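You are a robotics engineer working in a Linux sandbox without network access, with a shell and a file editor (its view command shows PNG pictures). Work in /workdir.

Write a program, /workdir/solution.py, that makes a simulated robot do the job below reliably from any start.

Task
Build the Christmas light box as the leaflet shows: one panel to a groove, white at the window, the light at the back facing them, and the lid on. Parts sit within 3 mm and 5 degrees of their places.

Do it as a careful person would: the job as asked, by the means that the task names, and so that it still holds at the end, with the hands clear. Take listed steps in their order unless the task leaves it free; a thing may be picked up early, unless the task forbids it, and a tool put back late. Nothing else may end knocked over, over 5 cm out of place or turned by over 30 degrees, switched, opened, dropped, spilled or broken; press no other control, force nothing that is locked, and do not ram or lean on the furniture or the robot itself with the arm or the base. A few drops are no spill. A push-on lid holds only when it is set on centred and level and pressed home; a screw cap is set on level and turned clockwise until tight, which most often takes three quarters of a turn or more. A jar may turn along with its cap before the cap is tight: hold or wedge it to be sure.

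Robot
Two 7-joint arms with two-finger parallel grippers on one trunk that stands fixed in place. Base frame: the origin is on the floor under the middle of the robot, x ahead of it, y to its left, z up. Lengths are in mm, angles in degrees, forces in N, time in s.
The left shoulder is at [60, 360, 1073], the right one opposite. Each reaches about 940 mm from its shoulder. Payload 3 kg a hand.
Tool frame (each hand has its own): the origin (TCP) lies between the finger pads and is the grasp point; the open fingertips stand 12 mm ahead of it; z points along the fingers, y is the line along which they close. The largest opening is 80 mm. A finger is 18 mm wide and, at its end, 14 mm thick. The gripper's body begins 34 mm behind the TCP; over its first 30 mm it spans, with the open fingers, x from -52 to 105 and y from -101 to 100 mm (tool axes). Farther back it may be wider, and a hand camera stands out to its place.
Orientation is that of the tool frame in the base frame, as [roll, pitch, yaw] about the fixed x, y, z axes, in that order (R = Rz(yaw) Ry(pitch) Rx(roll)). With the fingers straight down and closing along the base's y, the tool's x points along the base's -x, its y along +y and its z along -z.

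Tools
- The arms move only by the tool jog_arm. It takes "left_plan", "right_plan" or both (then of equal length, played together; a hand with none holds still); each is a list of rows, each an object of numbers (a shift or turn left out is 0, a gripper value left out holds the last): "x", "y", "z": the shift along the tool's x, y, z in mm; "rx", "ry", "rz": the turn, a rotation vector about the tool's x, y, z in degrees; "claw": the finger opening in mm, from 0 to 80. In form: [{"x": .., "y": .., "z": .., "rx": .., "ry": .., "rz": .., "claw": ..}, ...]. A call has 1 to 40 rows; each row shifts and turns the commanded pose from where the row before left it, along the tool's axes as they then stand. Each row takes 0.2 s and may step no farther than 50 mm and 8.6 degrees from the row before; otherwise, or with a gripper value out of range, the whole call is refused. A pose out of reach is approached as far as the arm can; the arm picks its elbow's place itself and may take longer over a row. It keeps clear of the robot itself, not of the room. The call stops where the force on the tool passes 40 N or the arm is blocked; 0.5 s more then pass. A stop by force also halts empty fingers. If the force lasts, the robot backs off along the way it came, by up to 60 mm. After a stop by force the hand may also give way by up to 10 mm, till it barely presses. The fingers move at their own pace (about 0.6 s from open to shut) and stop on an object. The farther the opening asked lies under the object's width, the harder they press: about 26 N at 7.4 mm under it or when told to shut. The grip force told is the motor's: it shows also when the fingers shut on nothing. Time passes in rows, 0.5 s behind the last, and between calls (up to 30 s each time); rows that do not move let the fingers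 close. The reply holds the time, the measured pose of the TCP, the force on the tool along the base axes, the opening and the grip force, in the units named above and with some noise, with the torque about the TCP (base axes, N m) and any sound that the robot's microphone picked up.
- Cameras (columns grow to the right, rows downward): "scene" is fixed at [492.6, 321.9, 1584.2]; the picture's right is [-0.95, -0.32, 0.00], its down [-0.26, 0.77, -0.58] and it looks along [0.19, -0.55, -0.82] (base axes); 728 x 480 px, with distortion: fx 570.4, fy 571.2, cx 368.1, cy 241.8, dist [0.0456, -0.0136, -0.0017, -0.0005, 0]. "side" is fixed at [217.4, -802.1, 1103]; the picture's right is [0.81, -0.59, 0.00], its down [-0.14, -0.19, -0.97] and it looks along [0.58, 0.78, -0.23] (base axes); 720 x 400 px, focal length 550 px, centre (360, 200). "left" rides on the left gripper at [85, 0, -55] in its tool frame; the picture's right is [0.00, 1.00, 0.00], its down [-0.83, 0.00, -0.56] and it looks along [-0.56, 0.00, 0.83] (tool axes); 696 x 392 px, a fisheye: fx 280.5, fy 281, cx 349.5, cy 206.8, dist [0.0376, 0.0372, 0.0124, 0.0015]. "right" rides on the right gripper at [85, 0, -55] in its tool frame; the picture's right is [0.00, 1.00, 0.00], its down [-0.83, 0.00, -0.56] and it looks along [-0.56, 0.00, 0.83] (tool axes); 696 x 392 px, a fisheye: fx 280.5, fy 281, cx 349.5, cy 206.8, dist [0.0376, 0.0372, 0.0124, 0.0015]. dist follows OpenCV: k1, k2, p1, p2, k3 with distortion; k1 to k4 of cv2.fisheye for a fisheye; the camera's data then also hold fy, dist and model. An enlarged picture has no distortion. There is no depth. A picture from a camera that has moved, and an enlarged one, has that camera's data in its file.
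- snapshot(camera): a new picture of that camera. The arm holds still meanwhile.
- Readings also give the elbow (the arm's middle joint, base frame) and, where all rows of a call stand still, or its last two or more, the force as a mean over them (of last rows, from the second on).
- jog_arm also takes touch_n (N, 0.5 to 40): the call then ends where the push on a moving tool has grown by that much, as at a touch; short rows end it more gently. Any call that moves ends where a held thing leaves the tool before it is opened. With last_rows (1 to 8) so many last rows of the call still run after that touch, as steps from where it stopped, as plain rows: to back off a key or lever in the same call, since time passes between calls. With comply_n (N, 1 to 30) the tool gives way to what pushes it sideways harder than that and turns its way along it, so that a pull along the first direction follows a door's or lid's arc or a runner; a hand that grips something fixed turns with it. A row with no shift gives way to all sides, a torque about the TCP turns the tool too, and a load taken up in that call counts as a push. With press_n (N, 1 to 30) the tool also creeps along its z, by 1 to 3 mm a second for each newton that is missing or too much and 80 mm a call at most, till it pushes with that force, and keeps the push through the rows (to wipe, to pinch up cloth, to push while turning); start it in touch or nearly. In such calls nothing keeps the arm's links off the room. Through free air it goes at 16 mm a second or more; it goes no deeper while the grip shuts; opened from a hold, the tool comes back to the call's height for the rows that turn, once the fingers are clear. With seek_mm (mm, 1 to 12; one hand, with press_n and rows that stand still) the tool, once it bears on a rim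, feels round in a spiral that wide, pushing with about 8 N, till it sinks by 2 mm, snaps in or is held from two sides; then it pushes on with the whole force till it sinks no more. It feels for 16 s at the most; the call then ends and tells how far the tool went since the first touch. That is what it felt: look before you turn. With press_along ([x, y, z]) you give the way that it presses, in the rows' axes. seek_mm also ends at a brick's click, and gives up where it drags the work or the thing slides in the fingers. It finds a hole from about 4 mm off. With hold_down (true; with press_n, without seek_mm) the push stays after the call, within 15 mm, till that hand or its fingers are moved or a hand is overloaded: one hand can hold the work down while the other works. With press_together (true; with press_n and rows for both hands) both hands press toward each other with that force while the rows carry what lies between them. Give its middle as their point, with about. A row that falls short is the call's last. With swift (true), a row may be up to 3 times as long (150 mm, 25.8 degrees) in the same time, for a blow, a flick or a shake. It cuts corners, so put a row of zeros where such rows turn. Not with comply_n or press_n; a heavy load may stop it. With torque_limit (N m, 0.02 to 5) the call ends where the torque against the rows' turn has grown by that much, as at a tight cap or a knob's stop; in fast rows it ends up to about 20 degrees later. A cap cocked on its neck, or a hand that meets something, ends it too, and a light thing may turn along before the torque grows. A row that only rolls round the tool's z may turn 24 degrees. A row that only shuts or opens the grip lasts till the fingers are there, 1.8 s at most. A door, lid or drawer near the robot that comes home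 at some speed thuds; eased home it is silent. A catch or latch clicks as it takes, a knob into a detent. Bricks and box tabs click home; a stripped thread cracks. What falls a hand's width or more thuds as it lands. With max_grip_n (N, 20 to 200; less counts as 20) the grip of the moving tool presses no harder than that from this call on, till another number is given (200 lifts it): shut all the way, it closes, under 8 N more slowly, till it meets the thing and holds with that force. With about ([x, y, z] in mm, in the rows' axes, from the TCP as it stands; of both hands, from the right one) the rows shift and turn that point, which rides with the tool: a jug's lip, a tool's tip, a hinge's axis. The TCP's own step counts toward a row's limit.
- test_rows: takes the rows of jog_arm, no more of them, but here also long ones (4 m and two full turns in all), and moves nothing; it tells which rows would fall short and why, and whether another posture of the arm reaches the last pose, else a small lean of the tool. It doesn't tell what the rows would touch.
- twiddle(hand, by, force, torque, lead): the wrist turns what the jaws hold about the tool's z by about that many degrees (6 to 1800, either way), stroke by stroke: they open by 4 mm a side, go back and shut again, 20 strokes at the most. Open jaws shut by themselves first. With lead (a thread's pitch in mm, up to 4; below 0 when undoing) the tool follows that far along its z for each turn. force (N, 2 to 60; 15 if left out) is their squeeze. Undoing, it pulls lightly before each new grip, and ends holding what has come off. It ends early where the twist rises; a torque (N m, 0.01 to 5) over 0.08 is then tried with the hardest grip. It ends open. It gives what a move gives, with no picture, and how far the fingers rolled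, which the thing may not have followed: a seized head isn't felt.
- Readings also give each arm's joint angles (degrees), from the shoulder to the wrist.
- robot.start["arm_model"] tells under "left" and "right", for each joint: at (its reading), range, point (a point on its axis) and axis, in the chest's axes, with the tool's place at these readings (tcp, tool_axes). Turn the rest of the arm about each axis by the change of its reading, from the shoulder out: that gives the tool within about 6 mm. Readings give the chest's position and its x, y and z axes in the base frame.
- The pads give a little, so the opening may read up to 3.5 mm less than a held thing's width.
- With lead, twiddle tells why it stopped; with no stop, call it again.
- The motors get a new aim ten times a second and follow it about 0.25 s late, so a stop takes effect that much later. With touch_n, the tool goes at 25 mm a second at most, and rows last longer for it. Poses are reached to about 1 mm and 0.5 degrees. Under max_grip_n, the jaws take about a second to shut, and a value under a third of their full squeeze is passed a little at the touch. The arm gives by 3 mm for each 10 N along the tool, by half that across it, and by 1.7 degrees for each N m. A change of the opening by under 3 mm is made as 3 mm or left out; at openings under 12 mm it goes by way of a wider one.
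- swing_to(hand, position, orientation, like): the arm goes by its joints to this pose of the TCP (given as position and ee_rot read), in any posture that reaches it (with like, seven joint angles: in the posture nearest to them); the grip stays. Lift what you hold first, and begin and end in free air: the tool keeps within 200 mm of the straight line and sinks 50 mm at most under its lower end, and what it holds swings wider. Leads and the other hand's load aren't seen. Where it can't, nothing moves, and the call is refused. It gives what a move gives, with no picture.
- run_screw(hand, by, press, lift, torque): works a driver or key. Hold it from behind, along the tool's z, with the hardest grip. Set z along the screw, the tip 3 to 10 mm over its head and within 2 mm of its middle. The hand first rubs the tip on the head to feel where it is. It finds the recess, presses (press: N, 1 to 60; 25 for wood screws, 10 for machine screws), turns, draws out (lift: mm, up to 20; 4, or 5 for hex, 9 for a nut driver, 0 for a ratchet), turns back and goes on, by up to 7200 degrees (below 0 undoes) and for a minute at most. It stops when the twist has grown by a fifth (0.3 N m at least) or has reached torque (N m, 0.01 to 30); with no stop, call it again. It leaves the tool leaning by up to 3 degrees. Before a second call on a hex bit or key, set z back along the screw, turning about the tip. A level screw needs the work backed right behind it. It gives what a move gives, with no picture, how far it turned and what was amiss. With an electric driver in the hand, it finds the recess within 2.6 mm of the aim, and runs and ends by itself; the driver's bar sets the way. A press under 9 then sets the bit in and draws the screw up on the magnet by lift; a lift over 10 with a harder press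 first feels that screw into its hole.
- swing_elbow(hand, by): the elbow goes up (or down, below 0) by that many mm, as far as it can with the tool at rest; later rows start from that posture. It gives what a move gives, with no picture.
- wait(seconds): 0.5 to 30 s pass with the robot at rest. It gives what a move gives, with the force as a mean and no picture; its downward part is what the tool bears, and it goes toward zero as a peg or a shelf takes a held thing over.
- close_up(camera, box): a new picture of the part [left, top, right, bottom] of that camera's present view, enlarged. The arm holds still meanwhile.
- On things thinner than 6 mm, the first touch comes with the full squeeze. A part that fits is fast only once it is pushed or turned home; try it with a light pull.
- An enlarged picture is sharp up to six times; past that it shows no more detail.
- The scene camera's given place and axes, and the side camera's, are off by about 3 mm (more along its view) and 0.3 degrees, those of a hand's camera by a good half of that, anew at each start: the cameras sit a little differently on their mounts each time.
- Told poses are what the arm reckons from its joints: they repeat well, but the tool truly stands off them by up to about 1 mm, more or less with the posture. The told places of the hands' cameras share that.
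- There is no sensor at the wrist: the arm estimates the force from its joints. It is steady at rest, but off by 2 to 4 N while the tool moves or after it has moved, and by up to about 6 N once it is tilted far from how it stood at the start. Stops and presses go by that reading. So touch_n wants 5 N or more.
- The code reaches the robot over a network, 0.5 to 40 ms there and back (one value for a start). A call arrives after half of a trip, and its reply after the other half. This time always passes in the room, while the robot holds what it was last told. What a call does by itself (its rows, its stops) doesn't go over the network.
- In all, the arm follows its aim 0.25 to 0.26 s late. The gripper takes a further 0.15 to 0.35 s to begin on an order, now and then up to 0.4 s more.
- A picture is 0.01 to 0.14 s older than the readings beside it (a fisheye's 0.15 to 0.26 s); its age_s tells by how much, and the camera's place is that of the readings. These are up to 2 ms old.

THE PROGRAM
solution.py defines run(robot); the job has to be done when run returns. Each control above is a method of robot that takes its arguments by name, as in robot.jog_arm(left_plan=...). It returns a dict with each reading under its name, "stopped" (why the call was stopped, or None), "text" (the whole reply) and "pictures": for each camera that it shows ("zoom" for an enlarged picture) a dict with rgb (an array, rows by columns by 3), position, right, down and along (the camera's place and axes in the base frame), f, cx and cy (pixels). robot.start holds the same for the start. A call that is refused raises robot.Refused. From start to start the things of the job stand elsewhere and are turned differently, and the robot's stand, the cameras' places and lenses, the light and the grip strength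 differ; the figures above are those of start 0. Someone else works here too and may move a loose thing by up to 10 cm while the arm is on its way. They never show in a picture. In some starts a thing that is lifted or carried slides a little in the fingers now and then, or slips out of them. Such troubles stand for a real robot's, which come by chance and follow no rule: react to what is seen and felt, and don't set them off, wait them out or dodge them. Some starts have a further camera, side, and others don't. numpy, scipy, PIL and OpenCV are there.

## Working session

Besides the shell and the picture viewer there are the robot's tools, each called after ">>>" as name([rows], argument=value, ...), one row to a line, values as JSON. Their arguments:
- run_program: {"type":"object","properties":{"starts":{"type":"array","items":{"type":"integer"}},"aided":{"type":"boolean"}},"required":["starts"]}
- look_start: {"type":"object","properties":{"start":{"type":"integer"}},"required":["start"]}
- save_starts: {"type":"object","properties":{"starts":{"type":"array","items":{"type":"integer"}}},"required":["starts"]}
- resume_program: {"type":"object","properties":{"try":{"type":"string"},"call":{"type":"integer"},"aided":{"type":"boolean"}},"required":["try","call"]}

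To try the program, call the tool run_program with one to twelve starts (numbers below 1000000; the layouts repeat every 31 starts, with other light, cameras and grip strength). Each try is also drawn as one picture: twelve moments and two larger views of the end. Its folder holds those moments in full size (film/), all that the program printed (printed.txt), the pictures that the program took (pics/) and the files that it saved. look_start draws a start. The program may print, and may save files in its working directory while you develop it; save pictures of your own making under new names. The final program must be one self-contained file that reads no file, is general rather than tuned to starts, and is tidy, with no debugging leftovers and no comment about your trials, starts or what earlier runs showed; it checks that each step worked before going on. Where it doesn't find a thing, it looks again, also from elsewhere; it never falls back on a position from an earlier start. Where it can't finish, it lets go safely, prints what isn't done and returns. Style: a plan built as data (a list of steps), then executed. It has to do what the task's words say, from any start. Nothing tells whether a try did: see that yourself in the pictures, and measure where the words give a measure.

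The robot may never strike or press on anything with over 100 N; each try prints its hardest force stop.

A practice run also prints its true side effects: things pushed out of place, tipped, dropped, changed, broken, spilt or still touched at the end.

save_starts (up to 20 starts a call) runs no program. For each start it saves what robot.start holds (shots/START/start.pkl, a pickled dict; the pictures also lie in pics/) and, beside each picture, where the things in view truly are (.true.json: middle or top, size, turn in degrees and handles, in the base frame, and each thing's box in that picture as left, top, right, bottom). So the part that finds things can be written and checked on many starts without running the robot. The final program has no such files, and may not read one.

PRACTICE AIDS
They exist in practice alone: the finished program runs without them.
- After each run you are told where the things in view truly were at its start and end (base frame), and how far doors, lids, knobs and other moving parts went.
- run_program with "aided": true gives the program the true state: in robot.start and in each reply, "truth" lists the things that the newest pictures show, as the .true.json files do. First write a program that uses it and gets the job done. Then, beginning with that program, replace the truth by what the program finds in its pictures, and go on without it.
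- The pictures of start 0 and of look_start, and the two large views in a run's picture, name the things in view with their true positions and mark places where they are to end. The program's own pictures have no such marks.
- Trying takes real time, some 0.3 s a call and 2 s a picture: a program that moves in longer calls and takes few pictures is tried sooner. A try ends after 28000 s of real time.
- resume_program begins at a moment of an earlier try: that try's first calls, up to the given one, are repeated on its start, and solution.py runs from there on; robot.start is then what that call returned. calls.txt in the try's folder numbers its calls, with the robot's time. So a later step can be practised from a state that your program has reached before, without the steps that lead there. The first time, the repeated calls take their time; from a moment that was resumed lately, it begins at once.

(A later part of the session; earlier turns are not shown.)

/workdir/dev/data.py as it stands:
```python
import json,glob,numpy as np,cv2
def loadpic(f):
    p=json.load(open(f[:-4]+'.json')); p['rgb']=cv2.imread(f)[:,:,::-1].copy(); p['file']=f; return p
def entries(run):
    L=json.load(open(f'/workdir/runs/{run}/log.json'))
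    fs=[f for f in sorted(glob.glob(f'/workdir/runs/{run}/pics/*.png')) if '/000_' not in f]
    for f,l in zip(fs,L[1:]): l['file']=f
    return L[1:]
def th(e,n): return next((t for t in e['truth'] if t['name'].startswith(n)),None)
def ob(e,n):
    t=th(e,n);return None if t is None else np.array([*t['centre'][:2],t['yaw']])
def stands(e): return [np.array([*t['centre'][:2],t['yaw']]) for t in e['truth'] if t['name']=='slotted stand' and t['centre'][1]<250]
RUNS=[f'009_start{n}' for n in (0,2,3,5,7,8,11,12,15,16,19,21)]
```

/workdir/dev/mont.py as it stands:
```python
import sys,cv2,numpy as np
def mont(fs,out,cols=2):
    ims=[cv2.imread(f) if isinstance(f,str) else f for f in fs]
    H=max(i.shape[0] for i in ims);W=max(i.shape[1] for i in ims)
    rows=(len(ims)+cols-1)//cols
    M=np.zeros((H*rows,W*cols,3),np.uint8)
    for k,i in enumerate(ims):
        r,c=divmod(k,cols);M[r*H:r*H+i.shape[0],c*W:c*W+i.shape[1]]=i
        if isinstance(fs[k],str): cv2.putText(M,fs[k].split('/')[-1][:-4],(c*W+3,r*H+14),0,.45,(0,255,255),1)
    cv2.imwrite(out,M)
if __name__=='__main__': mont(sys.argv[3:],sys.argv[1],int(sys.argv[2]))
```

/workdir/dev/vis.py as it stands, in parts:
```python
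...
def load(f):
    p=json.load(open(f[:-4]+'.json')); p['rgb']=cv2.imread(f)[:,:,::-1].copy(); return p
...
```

>>> run_program(starts=[434,436,437,438,441,443,446,448,451,452,454,458], aided=true)

```text
start 434: the program ran to its end; ended at 283 s after 238 calls; force stops 0; side effects: none; picture: runs/034_start434/film.png
truly, at the start (base frame, mm): light box case middle [819.0, -153.0, 789.0], turned -130.0 degrees; white snowman panel middle [617.0, 60.0, 793.0], turned -100.0 degrees; green fir panel middle [713.0, -338.0, 793.0], turned -86.0 degrees; red cottage panel middle [582.0, -347.0, 793.0], turned -86.0 degrees; gold deer panel middle [747.0, 38.0, 793.0], turned -100.0 degrees; teal forest panel middle [682.0, 49.0, 793.0], turned -100.0 degrees; purple mountain panel middle [648.0, -342.0, 793.0], turned -86.0 degrees; blue sky panel middle [812.0, 26.0, 793.0], turned -100.0 degrees; light panel middle [782.0, -333.0, 793.0], turned -86.0 degrees; red light box lid middle [631.0, -170.0, 757.0], turned -85.0 degrees; model lamp post middle [675.0, 230.0, 775.0], turned -90.0 degrees; gold tree middle [745.0, 230.0, 777.0], turned -90.0 degrees; tiny present middle [610.0, 230.0, 754.0], turned -90.0 degrees; slotted stand middle [717.0, 43.0, 750.0], turned -100.0 degrees; snowman figure middle [680.0, 305.0, 770.0], turned -90.0 degrees; red roof middle [840.0, 215.0, 774.0], turned -90.0 degrees
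truly, at the end (base frame, mm): light box case middle [816.0, -155.0, 789.0], turned -129.0 degrees; white snowman panel middle [781.0, -126.0, 791.0], turned -129.0 degrees; green fir panel middle [790.0, -133.0, 791.0], turned -129.0 degrees; red cottage panel middle [800.0, -141.0, 791.0], turned -129.0 degrees; gold deer panel middle [809.0, -149.0, 791.0], turned -129.0 degrees; teal forest panel middle [818.0, -156.0, 791.0], turned -129.0 degrees; purple mountain panel middle [828.0, -163.0, 791.0], turned -129.0 degrees; blue sky panel middle [837.0, -171.0, 791.0], turned -129.0 degrees; light panel middle [850.0, -182.0, 791.0], turned -129.0 degrees; red light box lid middle [815.0, -155.0, 844.0], turned -129.0 degrees; slotted stand middle [685.0, -340.0, 750.0], turned -86.0 degrees; low wall middle [707.0, 675.0, 774.0], turned -90.0 degrees
The light box is built.

start 436: the program ran to its end; ended at 288 s after 246 calls; force stops 0; side effects: none; picture: runs/034_start436/film.png
truly, at the start (base frame, mm): light box case middle [808.0, -201.0, 789.0], turned -148.0 degrees; white snowman panel middle [639.0, 29.0, 793.0], turned -96.0 degrees; green fir panel middle [784.0, -376.0, 793.0], turned -88.0 degrees; red cottage panel middle [653.0, -380.0, 793.0], turned -88.0 degrees; gold deer panel middle [771.0, 16.0, 793.0], turned -96.0 degrees; teal forest panel middle [705.0, 23.0, 793.0], turned -96.0 degrees; purple mountain panel middle [719.0, -378.0, 793.0], turned -88.0 degrees; blue sky panel middle [836.0, 10.0, 793.0], turned -96.0 degrees; light panel middle [853.0, -374.0, 793.0], turned -88.0 degrees; red light box lid middle [634.0, -207.0, 757.0], turned -94.0 degrees; slotted stand middle [740.0, 19.0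, 750.0], turned -96.0 degrees; model lamp post middle [675.0, 180.0, 775.0], turned -90.0 degrees; tiny present middle [610.0, 180.0, 754.0], turned -90.0 degrees; gold tree middle [745.0, 180.0, 777.0], turned -90.0 degrees; snowman figure middle [680.0, 255.0, 770.0], turned -90.0 degrees; battery tea light middle [610.0, 250.0, 760.0], turned -90.0 degrees
truly, at the end (base frame, mm): light box case middle [803.0, -205.0, 789.0], turned -147.0 degrees; white snowman panel middle [778.0, -167.0, 791.0], turned -147.0 degrees; green fir panel middle [785.0, -177.0, 791.0], turned -147.0 degrees; red cottage panel middle [792.0, -187.0, 791.0], turned -147.0 degrees; gold deer panel middle [798.0, -197.0, 791.0], turned -147.0 degrees; teal forest panel middle [805.0, -207.0, 791.0], turned -147.0 degrees; purple mountain panel middle [811.0, -217.0, 791.0], turned -147.0 degrees; blue sky panel middle [818.0, -227.0, 791.0], turned -147.0 degrees; light panel middle [827.0, -241.0, 791.0], turned -147.0 degrees; red light box lid middle [803.0, -204.0, 844.0], turned -147.0 degrees; slotted stand middle [754.0, -377.0, 750.0], turned -88.0 degrees; low wall middle [707.0, 625.0, 774.0], turned -90.0 degrees
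The light box is built.

start 437: the program ran to its end; ended at 259 s after 227 calls; force stops 0; side effects: none; picture: runs/034_start437/film.png
truly, at the start (base frame, mm): light box case middle [800.0, -165.0, 789.0], turned -90.0 degrees; white snowman panel middle [589.0, 16.0, 793.0], turned -96.0 degrees; green fir panel middle [753.0, -368.0, 793.0], turned -93.0 degrees; red cottage panel middle [621.0, -361.0, 793.0], turned -93.0 degrees; gold deer panel middle [720.0, 2.0, 793.0], turned -96.0 degrees; teal forest panel middle [654.0, 9.0, 793.0], turned -96.0 degrees; purple mountain panel middle [687.0, -365.0, 793.0], turned -93.0 degrees; blue sky panel middle [785.0, -5.0, 793.0], turned -96.0 degrees; light panel middle [822.0, -372.0, 793.0], turned -93.0 degrees; red light box lid middle [640.0, -177.0, 757.0], turned 18.0 degrees; slotted stand middle [690.0, 5.0, 750.0], turned -96.0 degrees; tiny present middle [610.0, 230.0, 754.0], turned -90.0 degrees; model lamp post middle [675.0, 230.0, 775.0], turned -90.0 degrees; slotted stand middle [723.0, -367.0, 750.0], turned -93.0 degrees; gold tree middle [745.0, 230.0, 777.0], turned -90.0 degrees
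truly, at the end (base frame, mm): light box case middle [797.0, -169.0, 789.0], turned -89.0 degrees; white snowman panel middle [752.0, -170.0, 791.0], turned -89.0 degrees; green fir panel middle [764.0, -169.0, 791.0], turned -89.0 degrees; red cottage panel middle [776.0, -169.0, 791.0], turned -89.0 degrees; gold deer panel middle [788.0, -169.0, 791.0], turned -89.0 degrees; teal forest panel middle [799.0, -169.0, 791.0], turned -89.0 degrees; purple mountain panel middle [811.0, -168.0, 791.0], turned -89.0 degrees; blue sky panel middle [823.0, -168.0, 791.0], turned -89.0 degrees; light panel middle [840.0, -168.0, 791.0], turned -89.0 degrees; red light box lid middle [797.0, -169.0, 844.0], turned 91.0 degrees; slotted stand middle [723.0, -367.0, 750.0], turned -93.0 degrees; low wall middle [707.0, 675.0, 774.0], turned -90.0 degrees
The light box is built.

start 438: the program ran to its end; ended at 310 s after 253 calls; force stops 0; side effects: none; picture: runs/034_start438/film.png
truly, at the start (base frame, mm): light box case middle [796.0, -161.0, 789.0], turned -94.0 degrees; white snowman panel middle [626.0, 2.0, 793.0], turned -71.0 degrees; green fir panel middle [801.0, -328.0, 793.0], turned -92.0 degrees; red cottage panel middle [670.0, -323.0, 793.0], turned -92.0 degrees; gold deer panel middle [750.0, 45.0, 793.0], turned -71.0 degrees; teal forest panel middle [688.0, 23.0, 793.0], turned -71.0 degrees; purple mountain panel middle [736.0, -326.0, 793.0], turned -92.0 degrees; blue sky panel middle [812.0, 67.0, 793.0], turned -71.0 degrees; light panel middle [870.0, -330.0, 793.0], turned -92.0 degrees; red light box lid middle [640.0, -165.0, 757.0], turned -90.0 degrees; tiny present middle [610.0, 230.0, 754.0],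 turned -90.0 degrees; model lamp post middle [675.0, 230.0, 775.0], turned -90.0 degrees; battery tea light middle [610.0, 300.0, 760.0], turned -90.0 degrees; slotted stand middle [721.0, 35.0, 750.0], turned -71.0 degrees; gold tree middle [745.0, 230.0, 777.0], turned -90.0 degrees; snowman figure middle [680.0, 305.0, 770.0], turned -90.0 degrees
truly, at the end (base frame, mm): light box case middle [794.0, -164.0, 789.0], turned -93.0 degrees; white snowman panel middle [749.0, -161.0, 791.0], turned -93.0 degrees; green fir panel middle [761.0, -162.0, 791.0], turned -93.0 degrees; red cottage panel middle [773.0, -163.0, 791.0], turned -93.0 degrees; gold deer panel middle [785.0, -163.0, 791.0], turned -93.0 degrees; teal forest panel middle [797.0, -164.0, 791.0], turned -93.0 degrees; purple mountain panel middle [809.0, -165.0, 791.0], turned -93.0 degrees; blue sky panel middle [821.0, -165.0, 791.0], turned -93.0 degrees; light panel middle [838.0, -166.0, 791.0], turned -94.0 degrees; red light box lid middle [794.0, -164.0, 844.0], turned -93.0 degrees; slotted stand middle [772.0, -327.0, 750.0], turned -92.0 degrees; low wall middle [707.0, 675.0, 774.0], turned -90.0 degrees
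The light box is built.

start 441: the program ran to its end; ended at 291 s after 238 calls; force stops 0; side effects: none; picture: runs/034_start441/film.png
truly, at the start (base frame, mm): light box case middle [783.0, -196.0, 789.0], turned -90.0 degrees; white snowman panel middle [668.0, 68.0, 793.0], turned -105.0 degrees; green fir panel middle [735.0, -376.0, 793.0], turned -97.0 degrees; red cottage panel middle [604.0, -359.0, 793.0], turned -97.0 degrees; gold deer panel middle [795.0, 34.0, 793.0], turned -105.0 degrees; teal forest panel middle [731.0, 51.0, 793.0], turned -105.0 degrees; purple mountain panel middle [670.0, -368.0, 793.0], turned -97.0 degrees; blue sky panel middle [859.0, 17.0, 793.0], turned -105.0 degrees; light panel middle [803.0, -385.0, 793.0], turned -97.0 degrees; red light box lid middle [628.0, -182.0, 757.0], turned -174.0 degrees; slotted stand middle [766.0, 42.0, 750.0], turned -105.0 degrees; tiny present middle [610.0, 230.0, 754.0], turned -90.0 degrees; model lamp post middle [675.0, 230.0, 775.0], turned -90.0 degrees; gold tree middle [745.0, 230.0, 777.0], turned -90.0 degrees; slotted stand middle [705.0, -372.0, 750.0], turned -97.0 degrees; battery tea light middle [610.0, 300.0, 760.0], turned -90.0 degrees
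truly, at the end (base frame, mm): light box case middle [782.0, -201.0, 789.0], turned -89.0 degrees; white snowman panel middle [737.0, -202.0, 791.0], turned -89.0 degrees; green fir panel middle [749.0, -202.0, 791.0], turned -89.0 degrees; red cottage panel middle [761.0, -202.0, 791.0], turned -89.0 degrees; gold deer panel middle [774.0, -201.0, 791.0], turned -89.0 degrees; teal forest panel middle [785.0, -202.0, 791.0], turned -89.0 degrees; purple mountain panel middle [797.0, -201.0, 791.0], turned -89.0 degrees; blue sky panel middle [809.0, -201.0, 791.0], turned -89.0 degrees; light panel middle [826.0, -200.0, 791.0], turned -89.0 degrees; red light box lid middle [782.0, -202.0, 844.0], turned -89.0 degrees; slotted stand middle [706.0, -372.0, 750.0], turned -97.0 degrees; low wall middle [707.0, 675.0, 774.0], turned -90.0 degrees
The light box is built.

start 443: the program ran to its end; ended at 256 s after 223 calls; force stops 0; side effects: none; picture: runs/034_start443/film.png
truly, at the start (base frame, mm): light box case middle [795.0, -169.0, 789.0], turned -89.0 degrees; white snowman panel middle [575.0, 3.0, 793.0], turned -93.0 degrees; green fir panel middle [722.0, -371.0, 793.0], turned -103.0 degrees; red cottage panel middle [593.0, -340.0, 793.0], turned -103.0 degrees; gold deer panel middle [707.0, -4.0, 793.0], turned -93.0 degrees; teal forest panel middle [641.0, 0.0, 793.0], turned -93.0 degrees; purple mountain panel middle [658.0, -356.0, 793.0], turned -103.0 degrees; blue sky panel middle [772.0, -7.0, 793.0], turned -93.0 degrees; light panel middle [788.0, -387.0, 793.0], turned -103.0 degrees; red light box lid middle [634.0, -173.0, 757.0], turned -93.0 degrees; slotted stand middle [676.0, -2.0, 750.0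], turned -93.0 degrees; model lamp post middle [675.0, 230.0, 775.0], turned -90.0 degrees; tiny present middle [610.0, 230.0, 754.0], turned -90.0 degrees; gold tree middle [745.0, 230.0, 777.0], turned -90.0 degrees; slotted stand middle [692.0, -364.0, 750.0], turned -103.0 degrees
truly, at the end (base frame, mm): light box case middle [795.0, -171.0, 789.0], turned -87.0 degrees; white snowman panel middle [749.0, -173.0, 791.0], turned -87.0 degrees; green fir panel middle [762.0, -172.0, 791.0], turned -87.0 degrees; red cottage panel middle [774.0, -172.0, 791.0], turned -87.0 degrees; gold deer panel middle [786.0, -171.0, 791.0], turned -87.0 degrees; teal forest panel middle [798.0, -171.0, 791.0], turned -87.0 degrees; purple mountain panel middle [810.0, -170.0, 791.0], turned -87.0 degrees; blue sky panel middle [821.0, -169.0, 791.0], turned -87.0 degrees; light panel middle [838.0, -169.0, 791.0], turned -87.0 degrees; red light box lid middle [794.0, -171.0, 844.0], turned -88.0 degrees; slotted stand middle [692.0, -364.0, 750.0], turned -103.0 degrees; low wall middle [707.0, 675.0, 774.0], turned -90.0 degrees
The light box is built.

start 446: the program ran to its end; ended at 358 s after 289 calls; force stops 0; side effects: none; picture: runs/034_start446/film.png
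truly, at the start (base frame, mm): light box case middle [799.0, -182.0, 789.0], turned -115.0 degrees; white snowman panel middle [606.0, 12.0, 793.0], turned -89.0 degrees; green fir panel middle [784.0, -358.0, 793.0], turned -91.0 degrees; red cottage panel middle [652.0, -355.0, 793.0], turned -91.0 degrees; gold deer panel middle [738.0, 16.0, 793.0], turned -89.0 degrees; teal forest panel middle [672.0, 14.0, 793.0], turned -89.0 degrees; purple mountain panel middle [718.0, -357.0, 793.0], turned -91.0 degrees; blue sky panel middle [804.0, 17.0, 793.0], turned -89.0 degrees; light panel middle [852.0, -360.0, 793.0], turned -91.0 degrees; red light box lid middle [617.0, -183.0, 757.0], turned 11.0 degrees; low wall middle [707.0, 675.0, 774.0], turned -90.0 degrees; battery tea light middle [610.0, 300.0, 760.0], turned -90.0 degrees; low wall middle [753.0, 675.0, 774.0], turned -90.0 degrees; wall stand middle [730.0, 675.0, 749.0], turned -90.0 degrees; slotted stand middle [753.0, -357.0, 750.0], turned -91.0 degrees; snowy base middle [755.0, 470.0, 749.0], turned -90.0 degrees
truly, at the end (base frame, mm): light box case middle [797.0, -187.0, 789.0], turned -115.0 degrees; white snowman panel middle [757.0, -168.0, 791.0], turned -115.0 degrees; green fir panel middle [767.0, -173.0, 791.0], turned -115.0 degrees; red cottage panel middle [778.0, -178.0, 791.0], turned -115.0 degrees; gold deer panel middle [789.0, -184.0, 791.0], turned -115.0 degrees; teal forest panel middle [800.0, -189.0, 791.0], turned -115.0 degrees; purple mountain panel middle [811.0, -193.0, 791.0], turned -115.0 degrees; blue sky panel middle [822.0, -198.0, 791.0], turned -115.0 degrees; light panel middle [836.0, -206.0, 791.0], turned -115.0 degrees; red light box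 lid middle [797.0, -188.0, 844.0], turned 66.0 degrees; low wall middle [707.0, 675.0, 774.0], turned -90.0 degrees; battery tea light middle [610.0, 300.0, 760.0], turned -90.0 degrees; slotted stand middle [753.0, -357.0, 750.0], turned -91.0 degrees; low wall middle [753.0, 675.0, 774.0], turned -90.0 degrees; wall stand middle [730.0, 675.0, 749.0], turned -90.0 degrees; snowy base middle [755.0, 470.0, 749.0], turned -90.0 degrees
Setback while trying to put the teal forest panel in: stopped in row 5 (right hand): the held thing left the tool; the commanded pose is now the measured one.
Setback while trying to put the light panel in: the panel seems to have turned in the fingers.
The light box is built.

start 448: the program ran to its end; ended at 342 s after 246 calls; force stops 0; side effects: none; picture: runs/034_start448/film.png
truly, at the start (base frame, mm): light box case middle [781.0, -190.0, 789.0], turned 78.0 degrees; white snowman panel middle [605.0, 34.0, 793.0], turned -95.0 degrees; green fir panel middle [766.0, -361.0, 793.0], turned -87.0 degrees; red cottage panel middle [634.0, -368.0, 793.0], turned -87.0 degrees; gold deer panel middle [737.0, 22.0, 793.0], turned -95.0 degrees; teal forest panel middle [671.0, 28.0, 793.0], turned -95.0 degrees; purple mountain panel middle [700.0, -365.0, 793.0], turned -87.0 degrees; blue sky panel middle [802.0, 16.0, 793.0], turned -95.0 degrees; light panel middle [834.0, -358.0, 793.0], turned -87.0 degrees; red light box lid middle [605.0, -182.0, 757.0], turned -95.0 degrees; slotted stand middle [707.0, 25.0, 750.0], turned -95.0 degrees; tiny present middle [610.0, 230.0, 754.0], turned -90.0 degrees; model lamp post middle [675.0, 230.0, 775.0], turned -90.0 degrees; gold tree middle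 [745.0, 230.0, 777.0], turned -90.0 degrees; slotted stand middle [735.0, -363.0, 750.0], turned -87.0 degrees; battery tea light middle [610.0, 300.0, 760.0], turned -90.0 degrees
truly, at the end (base frame, mm): light box case middle [770.0, -186.0, 789.0], turned 93.0 degrees; white snowman panel middle [815.0, -184.0, 791.0], turned 93.0 degrees; green fir panel middle [803.0, -184.0, 791.0], turned 93.0 degrees; red cottage panel middle [790.0, -184.0, 791.0], turned 93.0 degrees; gold deer panel middle [779.0, -186.0, 791.0], turned 93.0 degrees; teal forest panel middle [767.0, -186.0, 791.0], turned 92.0 degrees; purple mountain panel middle [755.0, -187.0, 791.0], turned 93.0 degrees; blue sky panel middle [743.0, -187.0, 791.0], turned 93.0 degrees; light panel middle [727.0, -188.0, 791.0], turned 93.0 degrees; red light box lid middle [770.0, -186.0, 844.0], turned -87.0 degrees; slotted stand middle [735.0, -363.0, 750.0], turned -87.0 degrees; low wall middle [707.0, 675.0, 774.0], turned -90.0 degrees
The light box is built.

start 451: the program ran to its end; ended at 456 s after 314 calls; force stops 0; side effects: none; picture: runs/034_start451/film.png
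truly, at the start (base frame, mm): light box case middle [784.0, -163.0, 789.0], turned -92.0 degrees; white snowman panel middle [618.0, -7.0, 793.0], turned -85.0 degrees; green fir panel middle [756.0, -330.0, 793.0], turned -91.0 degrees; red cottage panel middle [624.0, -327.0, 793.0], turned -91.0 degrees; gold deer panel middle [750.0, 5.0, 793.0], turned -85.0 degrees; teal forest panel middle [684.0, -1.0, 793.0], turned -85.0 degrees; purple mountain panel middle [690.0, -328.0, 793.0], turned -91.0 degrees; blue sky panel middle [815.0, 11.0, 793.0], turned -85.0 degrees; light panel middle [824.0, -331.0, 793.0], turned -91.0 degrees; red light box lid middle [640.0, -165.0, 757.0], turned -90.0 degrees; model lamp post middle [675.0, 230.0, 775.0], turned -90.0 degrees; tiny present middle [610.0, 230.0, 754.0], turned -90.0 degrees; gold tree middle [745.0, 230.0, 777.0], turned -90.0 degrees; slotted stand middle [719.0, 2.0, 750.0], turned -85.0 degrees; battery tea light middle [610.0, 300.0, 760.0], turned -90.0 degrees; snowman figure middle [680.0, 305.0, 770.0], turned -90.0 degrees
truly, at the end (base frame, mm): light box case middle [782.0, -163.0, 789.0], turned -92.0 degrees; white snowman panel middle [738.0, -161.0, 791.0], turned -92.0 degrees; green fir panel middle [749.0, -162.0, 791.0], turned -92.0 degrees; red cottage panel middle [761.0, -162.0, 791.0], turned -92.0 degrees; gold deer panel middle [773.0, -162.0, 791.0], turned -92.0 degrees; teal forest panel middle [690.0, -69.0, 761.0], turned -124.0 degrees; purple mountain panel middle [690.0, -328.0, 793.0], turned -91.0 degrees; blue sky panel middle [769.0, 2.0, 793.0], turned -85.0 degrees; light panel middle [824.0, -331.0, 793.0], turned -91.0 degrees; red light box lid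 middle [640.0, -165.0, 757.0], turned -90.0 degrees; slotted stand middle [726.0, -329.0, 750.0], turned -91.0 degrees; low wall middle [707.0, 675.0, 774.0], turned -90.0 degrees
Setback while trying to put the green fir panel in: stopped in row 4 (right hand): the held thing left the tool; the commanded pose is now the measured one.
Setback while trying to put the teal forest panel in: stopped in row 6 (right hand): the held thing left the tool; the commanded pose is now the measured one.
Setback while trying to put the teal forest panel in: the fingers closed to 0.0 mm, not on the 2.0 mm expected.
Setback while trying to put the teal forest panel in: the fingers closed to 0.0 mm, not on the 2.0 mm expected.
Setback while trying to put the teal forest panel in: the fingers closed to 0.0 mm, not on the 2.0 mm expected.
Setback while trying to put the teal forest panel in: the fingers closed to 0.0 mm, not on the 2.0 mm expected.
Setback while trying to put the teal forest panel in: the fingers closed to 0.0 mm, not on the 2.0 mm expected.
Not done: put the teal forest panel in; put the purple mountain panel in; put the blue sky panel in; put the light panel in; put the lid on.

start 452: the program ran to its end; ended at 286 s after 238 calls; force stops 0; side effects: none; picture: runs/034_start452/film.png
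truly, at the start (base frame, mm): light box case middle [790.0, -142.0, 789.0], turned -105.0 degrees; white snowman panel middle [644.0, 42.0, 793.0], turned -90.0 degrees; green fir panel middle [710.0, -349.0, 793.0], turned -84.0 degrees; red cottage panel middle [579.0, -362.0, 793.0], turned -84.0 degrees; gold deer panel middle [776.0, 41.0, 793.0], turned -90.0 degrees; teal forest panel middle [710.0, 41.0, 793.0], turned -90.0 degrees; purple mountain panel middle [645.0, -356.0, 793.0], turned -84.0 degrees; blue sky panel middle [842.0, 41.0, 793.0], turned -90.0 degrees; light panel middle [778.0, -343.0, 793.0], turned -84.0 degrees; red light box lid middle [617.0, -150.0, 757.0], turned -85.0 degrees; slotted stand middle [680.0, -352.0, 750.0], turned -84.0 degrees; tiny present middle [610.0, 230.0, 754.0], turned -90.0 degrees
truly, at the end (base frame, mm): light box case middle [787.0, -147.0, 789.0], turned -104.0 degrees; white snowman panel middle [744.0, -136.0, 791.0], turned -104.0 degrees; green fir panel middle [755.0, -139.0, 791.0], turned -104.0 degrees; red cottage panel middle [767.0, -142.0, 791.0], turned -104.0 degrees; gold deer panel middle [779.0, -145.0, 791.0], turned -104.0 degrees; teal forest panel middle [790.0, -148.0, 791.0], turned -104.0 degrees; purple mountain panel middle [802.0, -151.0, 791.0], turned -104.0 degrees; blue sky panel middle [813.0, -154.0, 791.0], turned -104.0 degrees; light panel middle [830.0, -158.0, 791.0], turned -104.0 degrees; red light box lid middle [787.0, -148.0, 844.0], turned -104.0 degrees; slotted stand middle [680.0, -352.0, 750.0], turned -84.0 degrees; low wall middle [707.0, 675.0, 774.0], turned -90.0 degrees
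The light box is built.

start 454: the program ran to its end; ended at 316 s after 256 calls; force stops 0; side effects: none; picture: runs/034_start454/film.png
truly, at the start (base frame, mm): light box case middle [797.0, -145.0, 789.0], turned -82.0 degrees; white snowman panel middle [620.0, 85.0, 793.0], turned -106.0 degrees; green fir panel middle [751.0, -348.0, 793.0], turned -96.0 degrees; red cottage panel middle [620.0, -334.0, 793.0], turned -96.0 degrees; gold deer panel middle [747.0, 48.0, 793.0], turned -106.0 degrees; teal forest panel middle [683.0, 66.0, 793.0], turned -106.0 degrees; purple mountain panel middle [686.0, -341.0, 793.0], turned -96.0 degrees; blue sky panel middle [810.0, 30.0, 793.0], turned -106.0 degrees; light panel middle [819.0, -356.0, 793.0], turned -96.0 degrees; red light box lid middle [634.0, -145.0, 757.0], turned -87.0 degrees; slotted stand middle [721.0, -345.0, 750.0], turned -96.0 degrees; low wall middle [707.0, 675.0, 774.0], turned -90.0 degrees
truly, at the end (base frame, mm): light box case middle [775.0, -194.0, 789.0], turned -82.0 degrees; white snowman panel middle [730.0, -200.0, 791.0], turned -82.0 degrees; green fir panel middle [742.0, -198.0, 791.0], turned -82.0 degrees; red cottage panel middle [754.0, -197.0, 791.0], turned -82.0 degrees; gold deer panel middle [766.0, -195.0, 791.0], turned -82.0 degrees; teal forest panel middle [778.0, -193.0, 791.0], turned -82.0 degrees; purple mountain panel middle [790.0, -191.0, 791.0], turned -82.0 degrees; blue sky panel middle [801.0, -190.0, 791.0], turned -82.0 degrees; light panel middle [818.0, -187.0, 791.0], turned -82.0 degrees; red light box lid middle [774.0, -195.0, 844.0], turned -82.0 degrees; slotted stand middle [720.0, -345.0,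 750.0], turned -96.0 degrees; low wall middle [707.0, 675.0, 774.0], turned -90.0 degrees
Setback while trying to bring the case within reach: stopped in row 7 (right hand): the force on the tool changed by as much as was asked; the commanded pose now lies on the row's line, as far along as the tool got.
The light box is built.

start 458: the program ran to its end; ended at 439 s after 310 calls; force stops 0; side effects: none; picture: runs/034_start458/film.png
truly, at the start (base frame, mm): light box case middle [820.0, -196.0, 789.0], turned 10.0 degrees; white snowman panel middle [671.0, -2.0, 793.0], turned -91.0 degrees; green fir panel middle [727.0, -420.0, 793.0], turned -98.0 degrees; red cottage panel middle [596.0, -403.0, 793.0], turned -98.0 degrees; gold deer panel middle [803.0, -5.0, 793.0], turned -91.0 degrees; teal forest panel middle [737.0, -4.0, 793.0], turned -91.0 degrees; purple mountain panel middle [662.0, -411.0, 793.0], turned -98.0 degrees; blue sky panel middle [869.0, -7.0, 793.0], turned -91.0 degrees; light panel middle [795.0, -429.0, 793.0], turned -98.0 degrees; red light box lid middle [652.0, -239.0, 757.0], turned -88.0 degrees; low wall middle [707.0, 625.0, 774.0], turned -90.0 degrees; low wall middle [753.0, 625.0, 774.0], turned -90.0 degrees; wall stand middle [730.0, 625.0, 749.0], turned -90.0 degrees
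truly, at the end (base frame, mm): light box case middle [789.0, -266.0, 789.0], turned 10.0 degrees; white snowman panel middle [796.0, -310.0, 791.0], turned 10.0 degrees; green fir panel middle [794.0, -298.0, 791.0], turned 10.0 degrees; red cottage panel middle [792.0, -286.0, 791.0], turned 10.0 degrees; gold deer panel middle [790.0, -274.0, 791.0], turned 10.0 degrees; teal forest panel middle [788.0, -262.0, 791.0], turned 10.0 degrees; purple mountain panel middle [786.0, -251.0, 791.0], turned 10.0 degrees; blue sky panel middle [784.0, -239.0, 791.0], turned 10.0 degrees; light panel middle [781.0, -223.0, 791.0], turned 10.0 degrees; red light box lid middle [788.0, -266.0, 844.0], turned 10.0 degrees; slotted stand middle [698.0, -416.0, 750.0], turned -98.0 degrees; low wall middle [707.0, 625.0, 774.0], turned -90.0 degrees; low wall middle [753.0, 625.0, 774.0], turned -90.0 degrees; wall stand middle [730.0, 625.0, 749.0], turned -90.0 degrees
Setback while trying to put the white snowman panel in: the case is not where it was.
Setback while trying to put the gold deer panel in: stopped in row 4 (right hand): the held thing left the tool; the commanded pose is now the measured one.
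The light box is built.
```

```bash
cd /workdir; sed 's/  */ /g' runs/034_start451/notes.txt | cut -c1-200 | awk '/green fir/{f=1} f' | head -70; sed 's/  */ /g' runs/034_start454/notes.txt | cut -c1-200 | head -22
```

```text
 47 63 put the green fir panel in
 49 66 track right stand [ 725.9 -330.9 -91.2] moved [ 2.2 -0.8 -0. ] err [ 0.9 -1.9 -0.2] dz 0.2 0.98
 53 74 STOP stopped in row 4 (right hand): the held thing left the tool; the commanded pose is now the measured one [755.5, -261.5, 949.7] [0.8, -1.4, 0.6] 0.00
 53 74 SETBACK stopped in row 4 (right hand): the held thing left the tool; the commanded pose is now the measured one
 78 108 LOCATE green [ 758.3 -324.3 794.4] [ 1.2 -9.1 0.1] 0.52 err [ 3.1 -1.2 5.2] true [757.0, -322.0, 800.0] tilt 7
 80 114 track case [ 784. -166.2 -92. ] moved [ 1.8 -1.3 0. ] err [ 0. -3.2 0. ] dz -0.3 0.95
 80 114 filling 0.00 true [159.8 11.8 9. ] tilt 7
 82 116 track right stand [ 725.8 -331. -91.2] moved [ 2. -0.7 0. ] err [ 0.8 -2. -0.2] dz 0.3 0.98
 89 125 held green slid [-2.4 0.3 -6.8] [-0.1 -6.5 0. ] 0.94657034 err [ 1.4 -0.8 -0.2] tilt 10.5/11
 89 125 track case [ 784. -165.6 -91.9] moved [-0. 0.6 0.1] err [-0. -2.6 0.1] dz 0.2 0.92
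 93 127 held green slid [-2.5 0.1 -6.9] [-0.2 -6.1 -0. ] 0.9815764 err [ 2.1 0. -0.7] tilt 3.6/4
 93 127 track case [ 783.7 -165.4 -91.9] moved [-0.3 0.3 0. ] err [-0.3 -2.4 0.1] dz -0.1 0.92
 95 129 far 0.46 tilt 5
 97 130 far 0.06 tilt 4
 99 132 far 0.11 tilt 1
103 136 track case [ 783.7 -165. -92.1] moved [ 0. 0.4 -0.3] err [ 0.7 -2. -0.1] dz -0.1 0.92
103 136 filling 0.79 true [0.2 0.2 0. ] tilt 0
103 136 put the red cottage panel in
105 139 track right stand [ 725.8 -331.4 -91.2] moved [ 0. -0.4 0. ] err [ 0.8 -2.4 -0.2] dz 0.3 0.99
112 148 held red c slid [-0.5 0.4 0.2] [-0.1 -0.5 0. ] 0.9659604 err [ 1.8 -0.4 0.3] tilt 4.4/4
112 148 track case [ 782.9 -164.7 -92.1] moved [-0.9 0.3 0. ] err [-0.1 -1.7 -0.1] dz -1.0 0.87
116 150 held red c slid [-0.4 0.3 0.1] [-0.1 -0.4 0. ] 0.97886056 err [ 1.7 -0.6 0.1] tilt 3.8/3
116 150 track case [ 783.2 -165.1 -92.1] moved [ 0.4 -0.4 0. ] err [ 0.2 -2.1 -0.1] dz -0.7 0.87
118 153 far 0.21 tilt 4
120 154 far 0.12 tilt 4
122 155 far 0.25 tilt 0
126 160 track case [ 782.6 -165.4 -92. ] moved [-0.6 -0.3 0.1] err [-0.4 -2.4 -0. ] dz -0.6 0.93
126 160 filling 0.99 true [-0.2 -0.8 0. ] tilt 0
126 160 put the gold deer panel in
128 163 track left stand [675.9 -8.9 -85.1] moved [ 1.8 -1.1 -0.1] err [ 0.9 -2.9 -0.1] dz -0.4 0.96
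135 172 held gold slid [-1.3 0.2 0.2] [-0.1 -0.5 0. ] 0.9981471 err [ 1.6 -0.1 0.4] tilt 4.4/4
135 172 track case [ 782.7 -165.2 -91.9] moved [0. 0.2 0.1] err [-0.3 -2.2 0.1] dz -0.1 0.89
139 174 held gold slid [-1.1 0.2 0.5] [-0.1 -0.6 0. ] 0.9910784 err [ 2. -0.4 0.2] tilt 4.5/4
139 174 track case [ 782.6 -165.1 -92. ] moved [-0.1 0. -0. ] err [-0.4 -2.1 0. ] dz -1.0 0.91
141 176 far 0.12 tilt 3
143 177 far 0.35 tilt 3
145 178 far 0.73 tilt 0
149 183 track case [ 782.9 -164.9 -92. ] moved [ 0.3 0.2 -0.1] err [ 0.9 -1.9 -0. ] dz -0.1 0.95
149 183 filling 0.88 true [-0.7 0.2 0. ] tilt 0
149 183 put the teal forest panel in
151 186 track left stand [675.6 -9.1 -85.1] moved [-0.4 -0.2 0. ] err [ 0.6 -3.1 -0.1] dz -0.2 0.99
155 194 STOP stopped in row 6 (right hand): the held thing left the tool; the commanded pose is now the measured one [714.3, -91.1, 950.8] [0.0, -2.1, 0.5] 0.00
155 194 TEXT ['heard: thud']
155 194 SETBACK stopped in row 6 (right hand): the held thing left the tool; the commanded pose is now the measured one
180 230 LOCATE teal [689.5 -69.8 759.3] [-90.2 1.1 1.2] 0.80 err [ 0.9 -1.7 -0. ] true [690.0, -69.0, 761.0] tilt 90
180 230 retrieval None
182 235 track case [ 782.8 -164.8 -92. ] moved [ 1.6 -0.6 -0. ] err [ 0.8 -1.8 0. ] dz 0.1 0.93
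182 235 filling 0.00 true [-90.7 -98. -30. ] tilt 90
184 238 track left stand [676. -8.8 -85.1] moved [ 2.3 -0.8 -0.1] err [ 1. -2.8 -0.1] dz 0.2 0.89
186 243 SETBACK the fingers closed to 0.0 mm, not on the 2.0 mm expected
211 281 LOCATE teal [690.2 -69.7 758.3] [-90.5 1.4 1.4] 0.79 err [ 0.4 -2.7 -0.6] true [690.0, -69.0, 761.0] tilt 90
211 281 retrieval None
213 286 track case [ 782.8 -164.4 -92. ] moved [ 1.5 -0.2 0. ] err [ 0.8 -1.4 -0. ] dz 0.4 0.95
213 286 filling 0.00 true [-90.7 -98. -30. ] tilt 90
215 289 track left stand [675.6 -9. -85.1] moved [ 1.9 -1.3 -0. ] err [ 0.6 -3. -0.1] dz -0.0 0.89
217 294 SETBACK the fingers closed to 0.0 mm, not on the 2.0 mm expected
242 332 LOCATE teal [689.4 -69.9 758.2] [-90.5 1. 1. ] 0.80 err [ 1. -2.8 -0.1] true [690.0, -69.0, 761.0] tilt 90
242 332 retrieval None
244 337 track case [ 783.1 -165.3 -92. ] moved [ 2. -0.8 0. ] err [ 1.1 -2.3 -0. ] dz -0.2 0.95
244 337 filling 0.00 true [-90.7 -98. -30. ] tilt 90
246 340 track left stand [675.4 -8.9 -85.1] moved [ 1.8 -0.9 -0. ] err [ 0.4 -2.9 -0.1] dz -0.0 0.89
248 345 SETBACK the fingers closed to 0.0 mm, not on the 2.0 mm expected
273 382 LOCATE teal [689.5 -69.9 758.6] [-90. 0.8 0.8] 0.80 err [ 1. -2.4 -0.1] true [690.0, -69.0, 761.0] tilt 90
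273 382 retrieval None
275 388 track case [ 782.5 -164.7 -92. ] moved [ 1.5 -0.6 0.1] err [ 0.5 -1.7 -0. ] dz -0.8 0.95
275 388 filling 0.00 true [-90.7 -98. -30. ] tilt 90
277 390 track left stand [675.8 -9.2 -85.1] moved [ 2.1 -1.5 -0.1] err [ 0.8 -3.2 -0.1] dz 0.0 0.89
279 395 SETBACK the fingers closed to 0.0 mm, not on the 2.0 mm expected
304 434 LOCATE teal [689.5 -69.5 758.4] [-90.8 0.8 0.9] 0.79 err [ 0.6 -2.7 0.1] true [690.0, -69.0, 761.0] tilt 90
304 434 retrieval None
 0 0 move the left hand aside
 0 0 find the parts
 12 13 bring the case within reach
 14 20 track case [ 795.1 -146.9 -82.1] moved [ 0.9 0.5 -0.1] err [-1.9 -1.9 -0.1] dz 2.4 0.96
 14 20 track case [ 795.1 -146.9 -82.1] moved [ 0. -0. 0.] err [-1.9 -1.9 -0.1] dz 2.4 0.96
 14 20 plan case [-10. 0. -5.] (0.0, -54.0, 832.0, 0.0, 0.0, 4.0) front 534.00
 16 26 track case [ 799.1 -145.6 -82. ] moved [3.9 1.3 0.1] err [ 2.1 -0.6 -0. ] dz 2.1 0.92
 17 29 STOP stopped in row 7 (right hand): the force on the tool changed by as much as was asked; the commanded pose now l [746.3, -153.7, 849.5] [-0.4, 0.1, 0.3] 36.50
 17 29 SETBACK stopped in row 7 (right hand): the force on the tool changed by as much as was asked; the commanded pose now lies on the row's line, as far along as the tool got
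 34 56 track case [ 774.8 -191.7 -82.7] moved [ 1.7 -0.2 -0.1] err [-1.2 -2.7 -0.7] dz 2.6 0.96
 34 56 track case [ 774.8 -191.7 -82.7] moved [ 0. -0. 0.] err [-1.2 -2.7 -0.7] dz 2.6 0.96
 34 56 bring the right stand within reach
 34 56 bring the left stand within reach
 34 56 plan left stand [-35. -5. 0.] (0.0, -99.0, 836.0, 0.0, 0.0, 2.0) front 534.00
 36 60 track left stand [ 719.3 54.1 -106.5] moved [3.4 0.9 0. ] err [ 1.3 -1.9 -0.5] dz 2.2 1.00
 42 69 track left stand [ 685.6 48.4 -106.7] moved [ 4.6 0.3 -0.2] err [ 1.6 -1.6 -0.7] dz 2.7 0.99
 42 69 put the white snowman panel in
 44 72 track left stand [ 685.6 47.7 -106.7] moved [-0. -0.7 -0. ] err [ 1.6 -2.3 -0.7] dz 1.8 0.99
 51 81 held white slid [ 0.4 -2.5 -3.1] [-0.2 0. 0.2] 0.86231244 err [ 1.4 -2.4 -3.1] tilt 4.0/4
 51 81 track case [ 778.5 -189.9 -82.5] moved [3.6 1.7 0.1] err [ 2.5 -0.9 -0.5] dz 2.3 0.89
 55 83 held white slid [ 0.4 -2.5 -3. ] [-0.3 -0.1 0.1] 0.87517166 err [ 0.7 -2.3 -2.5] tilt 4.3/4
 55 83 track case [ 778.3 -190.1 -82.6] moved [-0.1 -0.1 -0. ] err [ 2.3 -1.1 -0.6] dz 2.5 0.89
```

View /workdir/runs/034_start451/film.png

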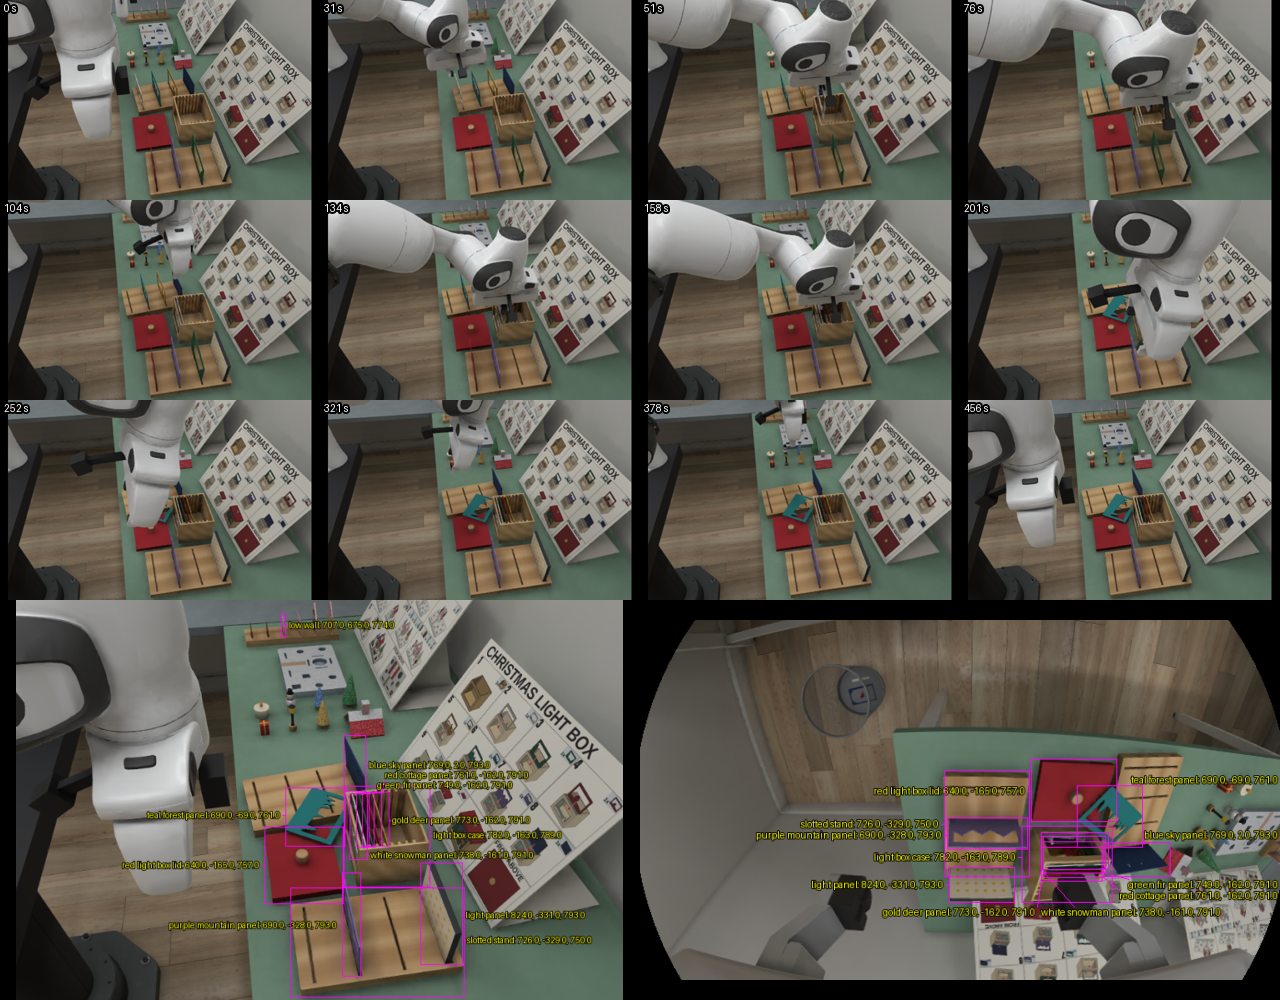

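```bash
cd /workdir; for p in $(ls runs | cut -c1-3 | sort -u); do n=$(ls -d runs/${p}_* | wc -l); inj=$(cat runs/${p}_*/notes.txt 2>/dev/null | grep -c INJECT); sl=$(cat runs/${p}_*/printed.txt | grep -c "left the tool"); nd=$(cat runs/${p}_*/printed.txt | grep -c "Not done"); ok=$(cat runs/${p}_*/printed.txt | grep -c "is built"); echo "$p n=$n inj=$inj slips=$sl notdone=$nd built=$ok"; done; grep -h LOCATE runs/0{1,2,3}*/notes.txt | grep -v "LOCATE lid" | awk '{print $4, $(NF-4), $(NF-3), $(NF-2), $NF}' | sort -u | awk '$NF>62' | head -60
```

```text
003 n=1 inj=0 slips=0 notdone=0 built=0
004 n=1 inj=0 slips=0 notdone=0 built=0
005 n=1 inj=0 slips=0 notdone=0 built=0
006 n=1 inj=0 slips=0 notdone=0 built=0
007 n=2 inj=0 slips=2 notdone=0 built=0
008 n=6 inj=0 slips=0 notdone=0 built=0
009 n=12 inj=0 slips=0 notdone=0 built=0
010 n=2 inj=0 slips=0 notdone=1 built=1
011 n=1 inj=0 slips=0 notdone=0 built=0
012 n=12 inj=0 slips=9 notdone=4 built=8
013 n=1 inj=0 slips=0 notdone=0 built=0
014 n=12 inj=0 slips=3 notdone=1 built=11
015 n=6 inj=0 slips=0 notdone=0 built=0
016 n=6 inj=23 slips=3 notdone=4 built=2
017 n=6 inj=16 slips=0 notdone=5 built=1
018 n=12 inj=0 slips=2 notdone=1 built=11
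019 n=12 inj=0 slips=4 notdone=1 built=11
020 n=12 inj=0 slips=2 notdone=0 built=12
021 n=1 inj=0 slips=0 notdone=0 built=0
022 n=1 inj=0 slips=0 notdone=0 built=0
023 n=1 inj=0 slips=0 notdone=0 built=0
024 n=12 inj=0 slips=12 notdone=1 built=11
025 n=9 inj=0 slips=1 notdone=1 built=8
027 n=12 inj=0 slips=4 notdone=0 built=12
028 n=12 inj=0 slips=2 notdone=1 built=11
029 n=1 inj=0 slips=1 notdone=0 built=1
030 n=12 inj=0 slips=6 notdone=2 built=10
031 n=3 inj=4 slips=0 notdone=3 built=0
032 n=3 inj=23 slips=0 notdone=0 built=0
033 n=4 inj=13 slips=3 notdone=2 built=2
034 n=12 inj=0 slips=4 notdone=1 built=11
green [691.0, -170.0, 755.0] 90
green [702.0, -337.0, 761.0] 90
light [776.0, -367.0, 765.0] 90
light [889.0, -443.0, 756.0] 103
red [655.0, -193.0, 755.0] 90
red [723.0, -231.0, 812.0] 75
teal [690.0, -69.0, 761.0] 90
white [651.0, -132.0, 764.0] 72
white [765.0, -58.0, 839.0] 90
white [766.0, -139.0, 799.0] 89
```

```bash
cd /workdir; cat dev/inject.py; cat dev/drop.py | head -50; cat dev/d2.py; python - <<'E'
import json,glob
f=sorted(glob.glob('/workdir/shots/*/pics/*scene*.true.json'))[0]
for t in json.load(open(f)): 
    if 'panel' in t['name'] or 'stand' in t['name'] or 'lid' in t['name']: print(t)
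E
```

```text
# ---- practice: emulate slips by opening the fingers in mid-carry
_I = dict(done=set(), rng=None, mode=None)
_jog = Arm.jog
def _jog2(self, rows, **options):
    job = _S['job']
    if _I['rng'] is None: _I['rng'] = np.random.default_rng(int(abs(self.robot.start['left_position'][0] * 10 + self.robot.start['right_position'][1] * 70)))
    rng, held = _I['rng'], job.held
    if held and _I['mode'] and held.name not in _I['done']:
        _I['done'].add(held.name)
        n = len(rows) - 1
        k = n if rng.random() < (0.35 if held is job.lid else 0.55) else int(round(n * rng.uniform(0.7, 1)))
        if held is job.lid or rng.random() < _P:
            _jog(self, rows[:k] + [{'x': 0}], **options)
            w = KNOB_WIDTH if held is job.lid else held.thickness
            _jog(self, [{'claw': w + 10}] + [{'x': 0}] * 3); _note('INJECT', held.name, k, n, self.position)
            return 'injected slip'
    return _jog(self, rows, **options)
Arm.jog = _jog2
_tr = Arm.travel
def _tr2(self, position, axes, height, step=40, claw=None):
    _I['mode'] = step == 30
    try: return _tr(self, position, axes, height, step, claw)
    finally: _I['mode'] = None
Arm.travel = _tr2
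_P = 0.6

# ---- practice: let go of panels on the way and record where they land
def _drop_run(robot):
    job = Job(robot); arm = job.arm
    rng = np.random.default_rng(int(abs(robot.start['left_position'][0] * 10 + robot.start['right_position'][1] * 70)))
    def state(panel):
        t = _true(panel.name); return np.array(t['centre']), t.get('tilt'), t.get('yaw')
    job.park_left_hand(); job.find_parts(); job.bring_case_in_reach()
    for stand in job.stands: job.bring_stand_in_reach(stand)
    for panel in PANELS:
        try:
            for mode in ['high', 'high', rng.choice(['carry', 'case', 'high'])]:
                stand, grip = job.slots[panel]
                job.take_hold(stand, grip)
                top, axes = arm.holding(on(stand.pose, 0, grip.y, PANEL_TOP), down(stand.pose[2]))
                job.hold = Hold(top * (1, 0, 1), turn(turn_between(np.eye(3), axes) * (0, 1, 0)))
                if mode == 'high':
                    arm.rise(rng.uniform(900, 950), step=25)
                else:
                    arm.rise(CARRY_Z, step=25)
                    p, q = job.over_groove(panel, INSET, 18, ROLL); f = rng.uniform(0.1, 0.9) if mode == 'carry' else 1
                    p = arm.position + f * (p - arm.position); p[2] = CARRY_Z
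                    y0, y1 = wrist_yaw(arm.position, arm.axes)[0], wrist_yaw(p, q)[0]
                    arm.travel(*within_reach(p, down(y0 + f * (y1 - y0), 10 + 4 * f), 3), CARRY_Z, step=30)
                at, q = arm.position.copy(), arm.axes @ job.hold.axes
                arm.jog([{'claw': panel.thickness + 12}, {'x': 0}, {'x': 0}, {'x': 0}])
                arm.travel(*within_reach(np.append(at[:2], 1040), down(180)), 1000, claw=80); arm.look()
                c, tilt, yaw = state(panel); back = np.linalg.norm(c - on(stand.pose, 0, grip.y, 793)) < 7
                _note('DROP', panel.name, mode, at, 'BACK' if back else 'MISS', c, tilt, yaw)
                if not back: break
            if back:
                job.put_panel_in(panel); continue
            first = _S['n']
            for dx, dy, dz, yw, tl in [(-110, 0, 1010, 180, -22), (40, 0, 1010, 180, 20), (-40, -130, 1010, 180, 0), (-40, 130, 1010, 180, 0), (0, 0, 960, 180, 0), (0, 0, 980, 270, 0)]:
                arm.travel(*within_reach(np.array([c[0] + dx, c[1] + dy, dz]), down(yw, tl)), 1000); arm.look()
            _log('fallen', arm, name=panel.name, first=first, at=at, q=q, table=job.table, mode=str(mode),
                 stands=[s.pose for s in job.stands], case=job.case.pose, lid=job.lid.pose, front=job.front)
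            del job.slots[panel]
            if np.linalg.norm(c[:2] - job.case.pose[:2]) < 90 and c[2] > 800: break
        except Setback as s:
            _note('gave up', panel.name); job.held = None; job.slots.pop(panel, None)
            arm.jog([{'claw': 30}]); arm.rise(1000)
_run = _drop_run
import sys,json,glob,time;sys.path.insert(0,'/workdir/dev')
from full import *
from data import loadpic
from mont import mont
np.set_printoptions(precision=1,suppress=True,linewidth=220)
def log(run,tag=None):
    L=json.load(open(f'/workdir/runs/{run}/log.json'))
    fs=[f for f in sorted(glob.glob(f'/workdir/runs/{run}/pics/*.png'),key=lambda f:int(f.split('/')[-1].split('_')[0])) if '/000_' not in f]
    calls=[e['call'] for e in L if e['tag']=='look']
    if len(fs)!=len(calls): print('picture count',run,len(fs),len(calls))
    F=dict(zip(calls,fs))
    for e in L:
        e['file']=F.get(e['call']);e['run']=run
        for k in('pos','axes','centre','paxes','got','gaxes','pose','table'):
            if k in e: e[k]=np.array(e[k])
    return [e for e in L if tag in(None,e['tag'])]
def view(e): return View(loadpic(e['file']),e['pos'],e['axes'],e['w'])
def th(e,n): return next((t for t in e['truth'] if t['name'].startswith(n)),None)
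def boxpts(c,q,t,sp=3):
    size=np.array([124,t,92.]);C=np.array([(x,y,z) for x in(-.5,.5) for y in(-.5,.5) for z in(-.5,.5)])*size
    L=np.array([(a,b) for i,a in enumerate(C) for b in C[:i] if (a!=b).sum()==1 and ((a[2]<0 and b[2]<0) or (a[0]>0 and b[0]>0))])
    return c+along_lines(L,sp)[0]@q.T
def draw(v,file,items,s=2,crop=None,gain=1.3):
    im=cv2.resize(cv2.imread(file),None,fx=s,fy=s,interpolation=cv2.INTER_CUBIC);im=np.clip(im*gain,0,255).astype(np.uint8)
    for pts,col in items:
        for (x,y) in (v.project(pts)+.5)*s-.5:
            if abs(x)<5000 and abs(y)<5000: cv2.circle(im,(int(x*16),int(y*16)),12,col,-1,cv2.LINE_AA,4)
    return im if crop is None else im[crop[1]*s:crop[3]*s,crop[0]*s:crop[2]*s]Traceback (most recent call last):
  File "<stdin>", line 4, in <module>
TypeError: string indices must be integers, not 'str'
```

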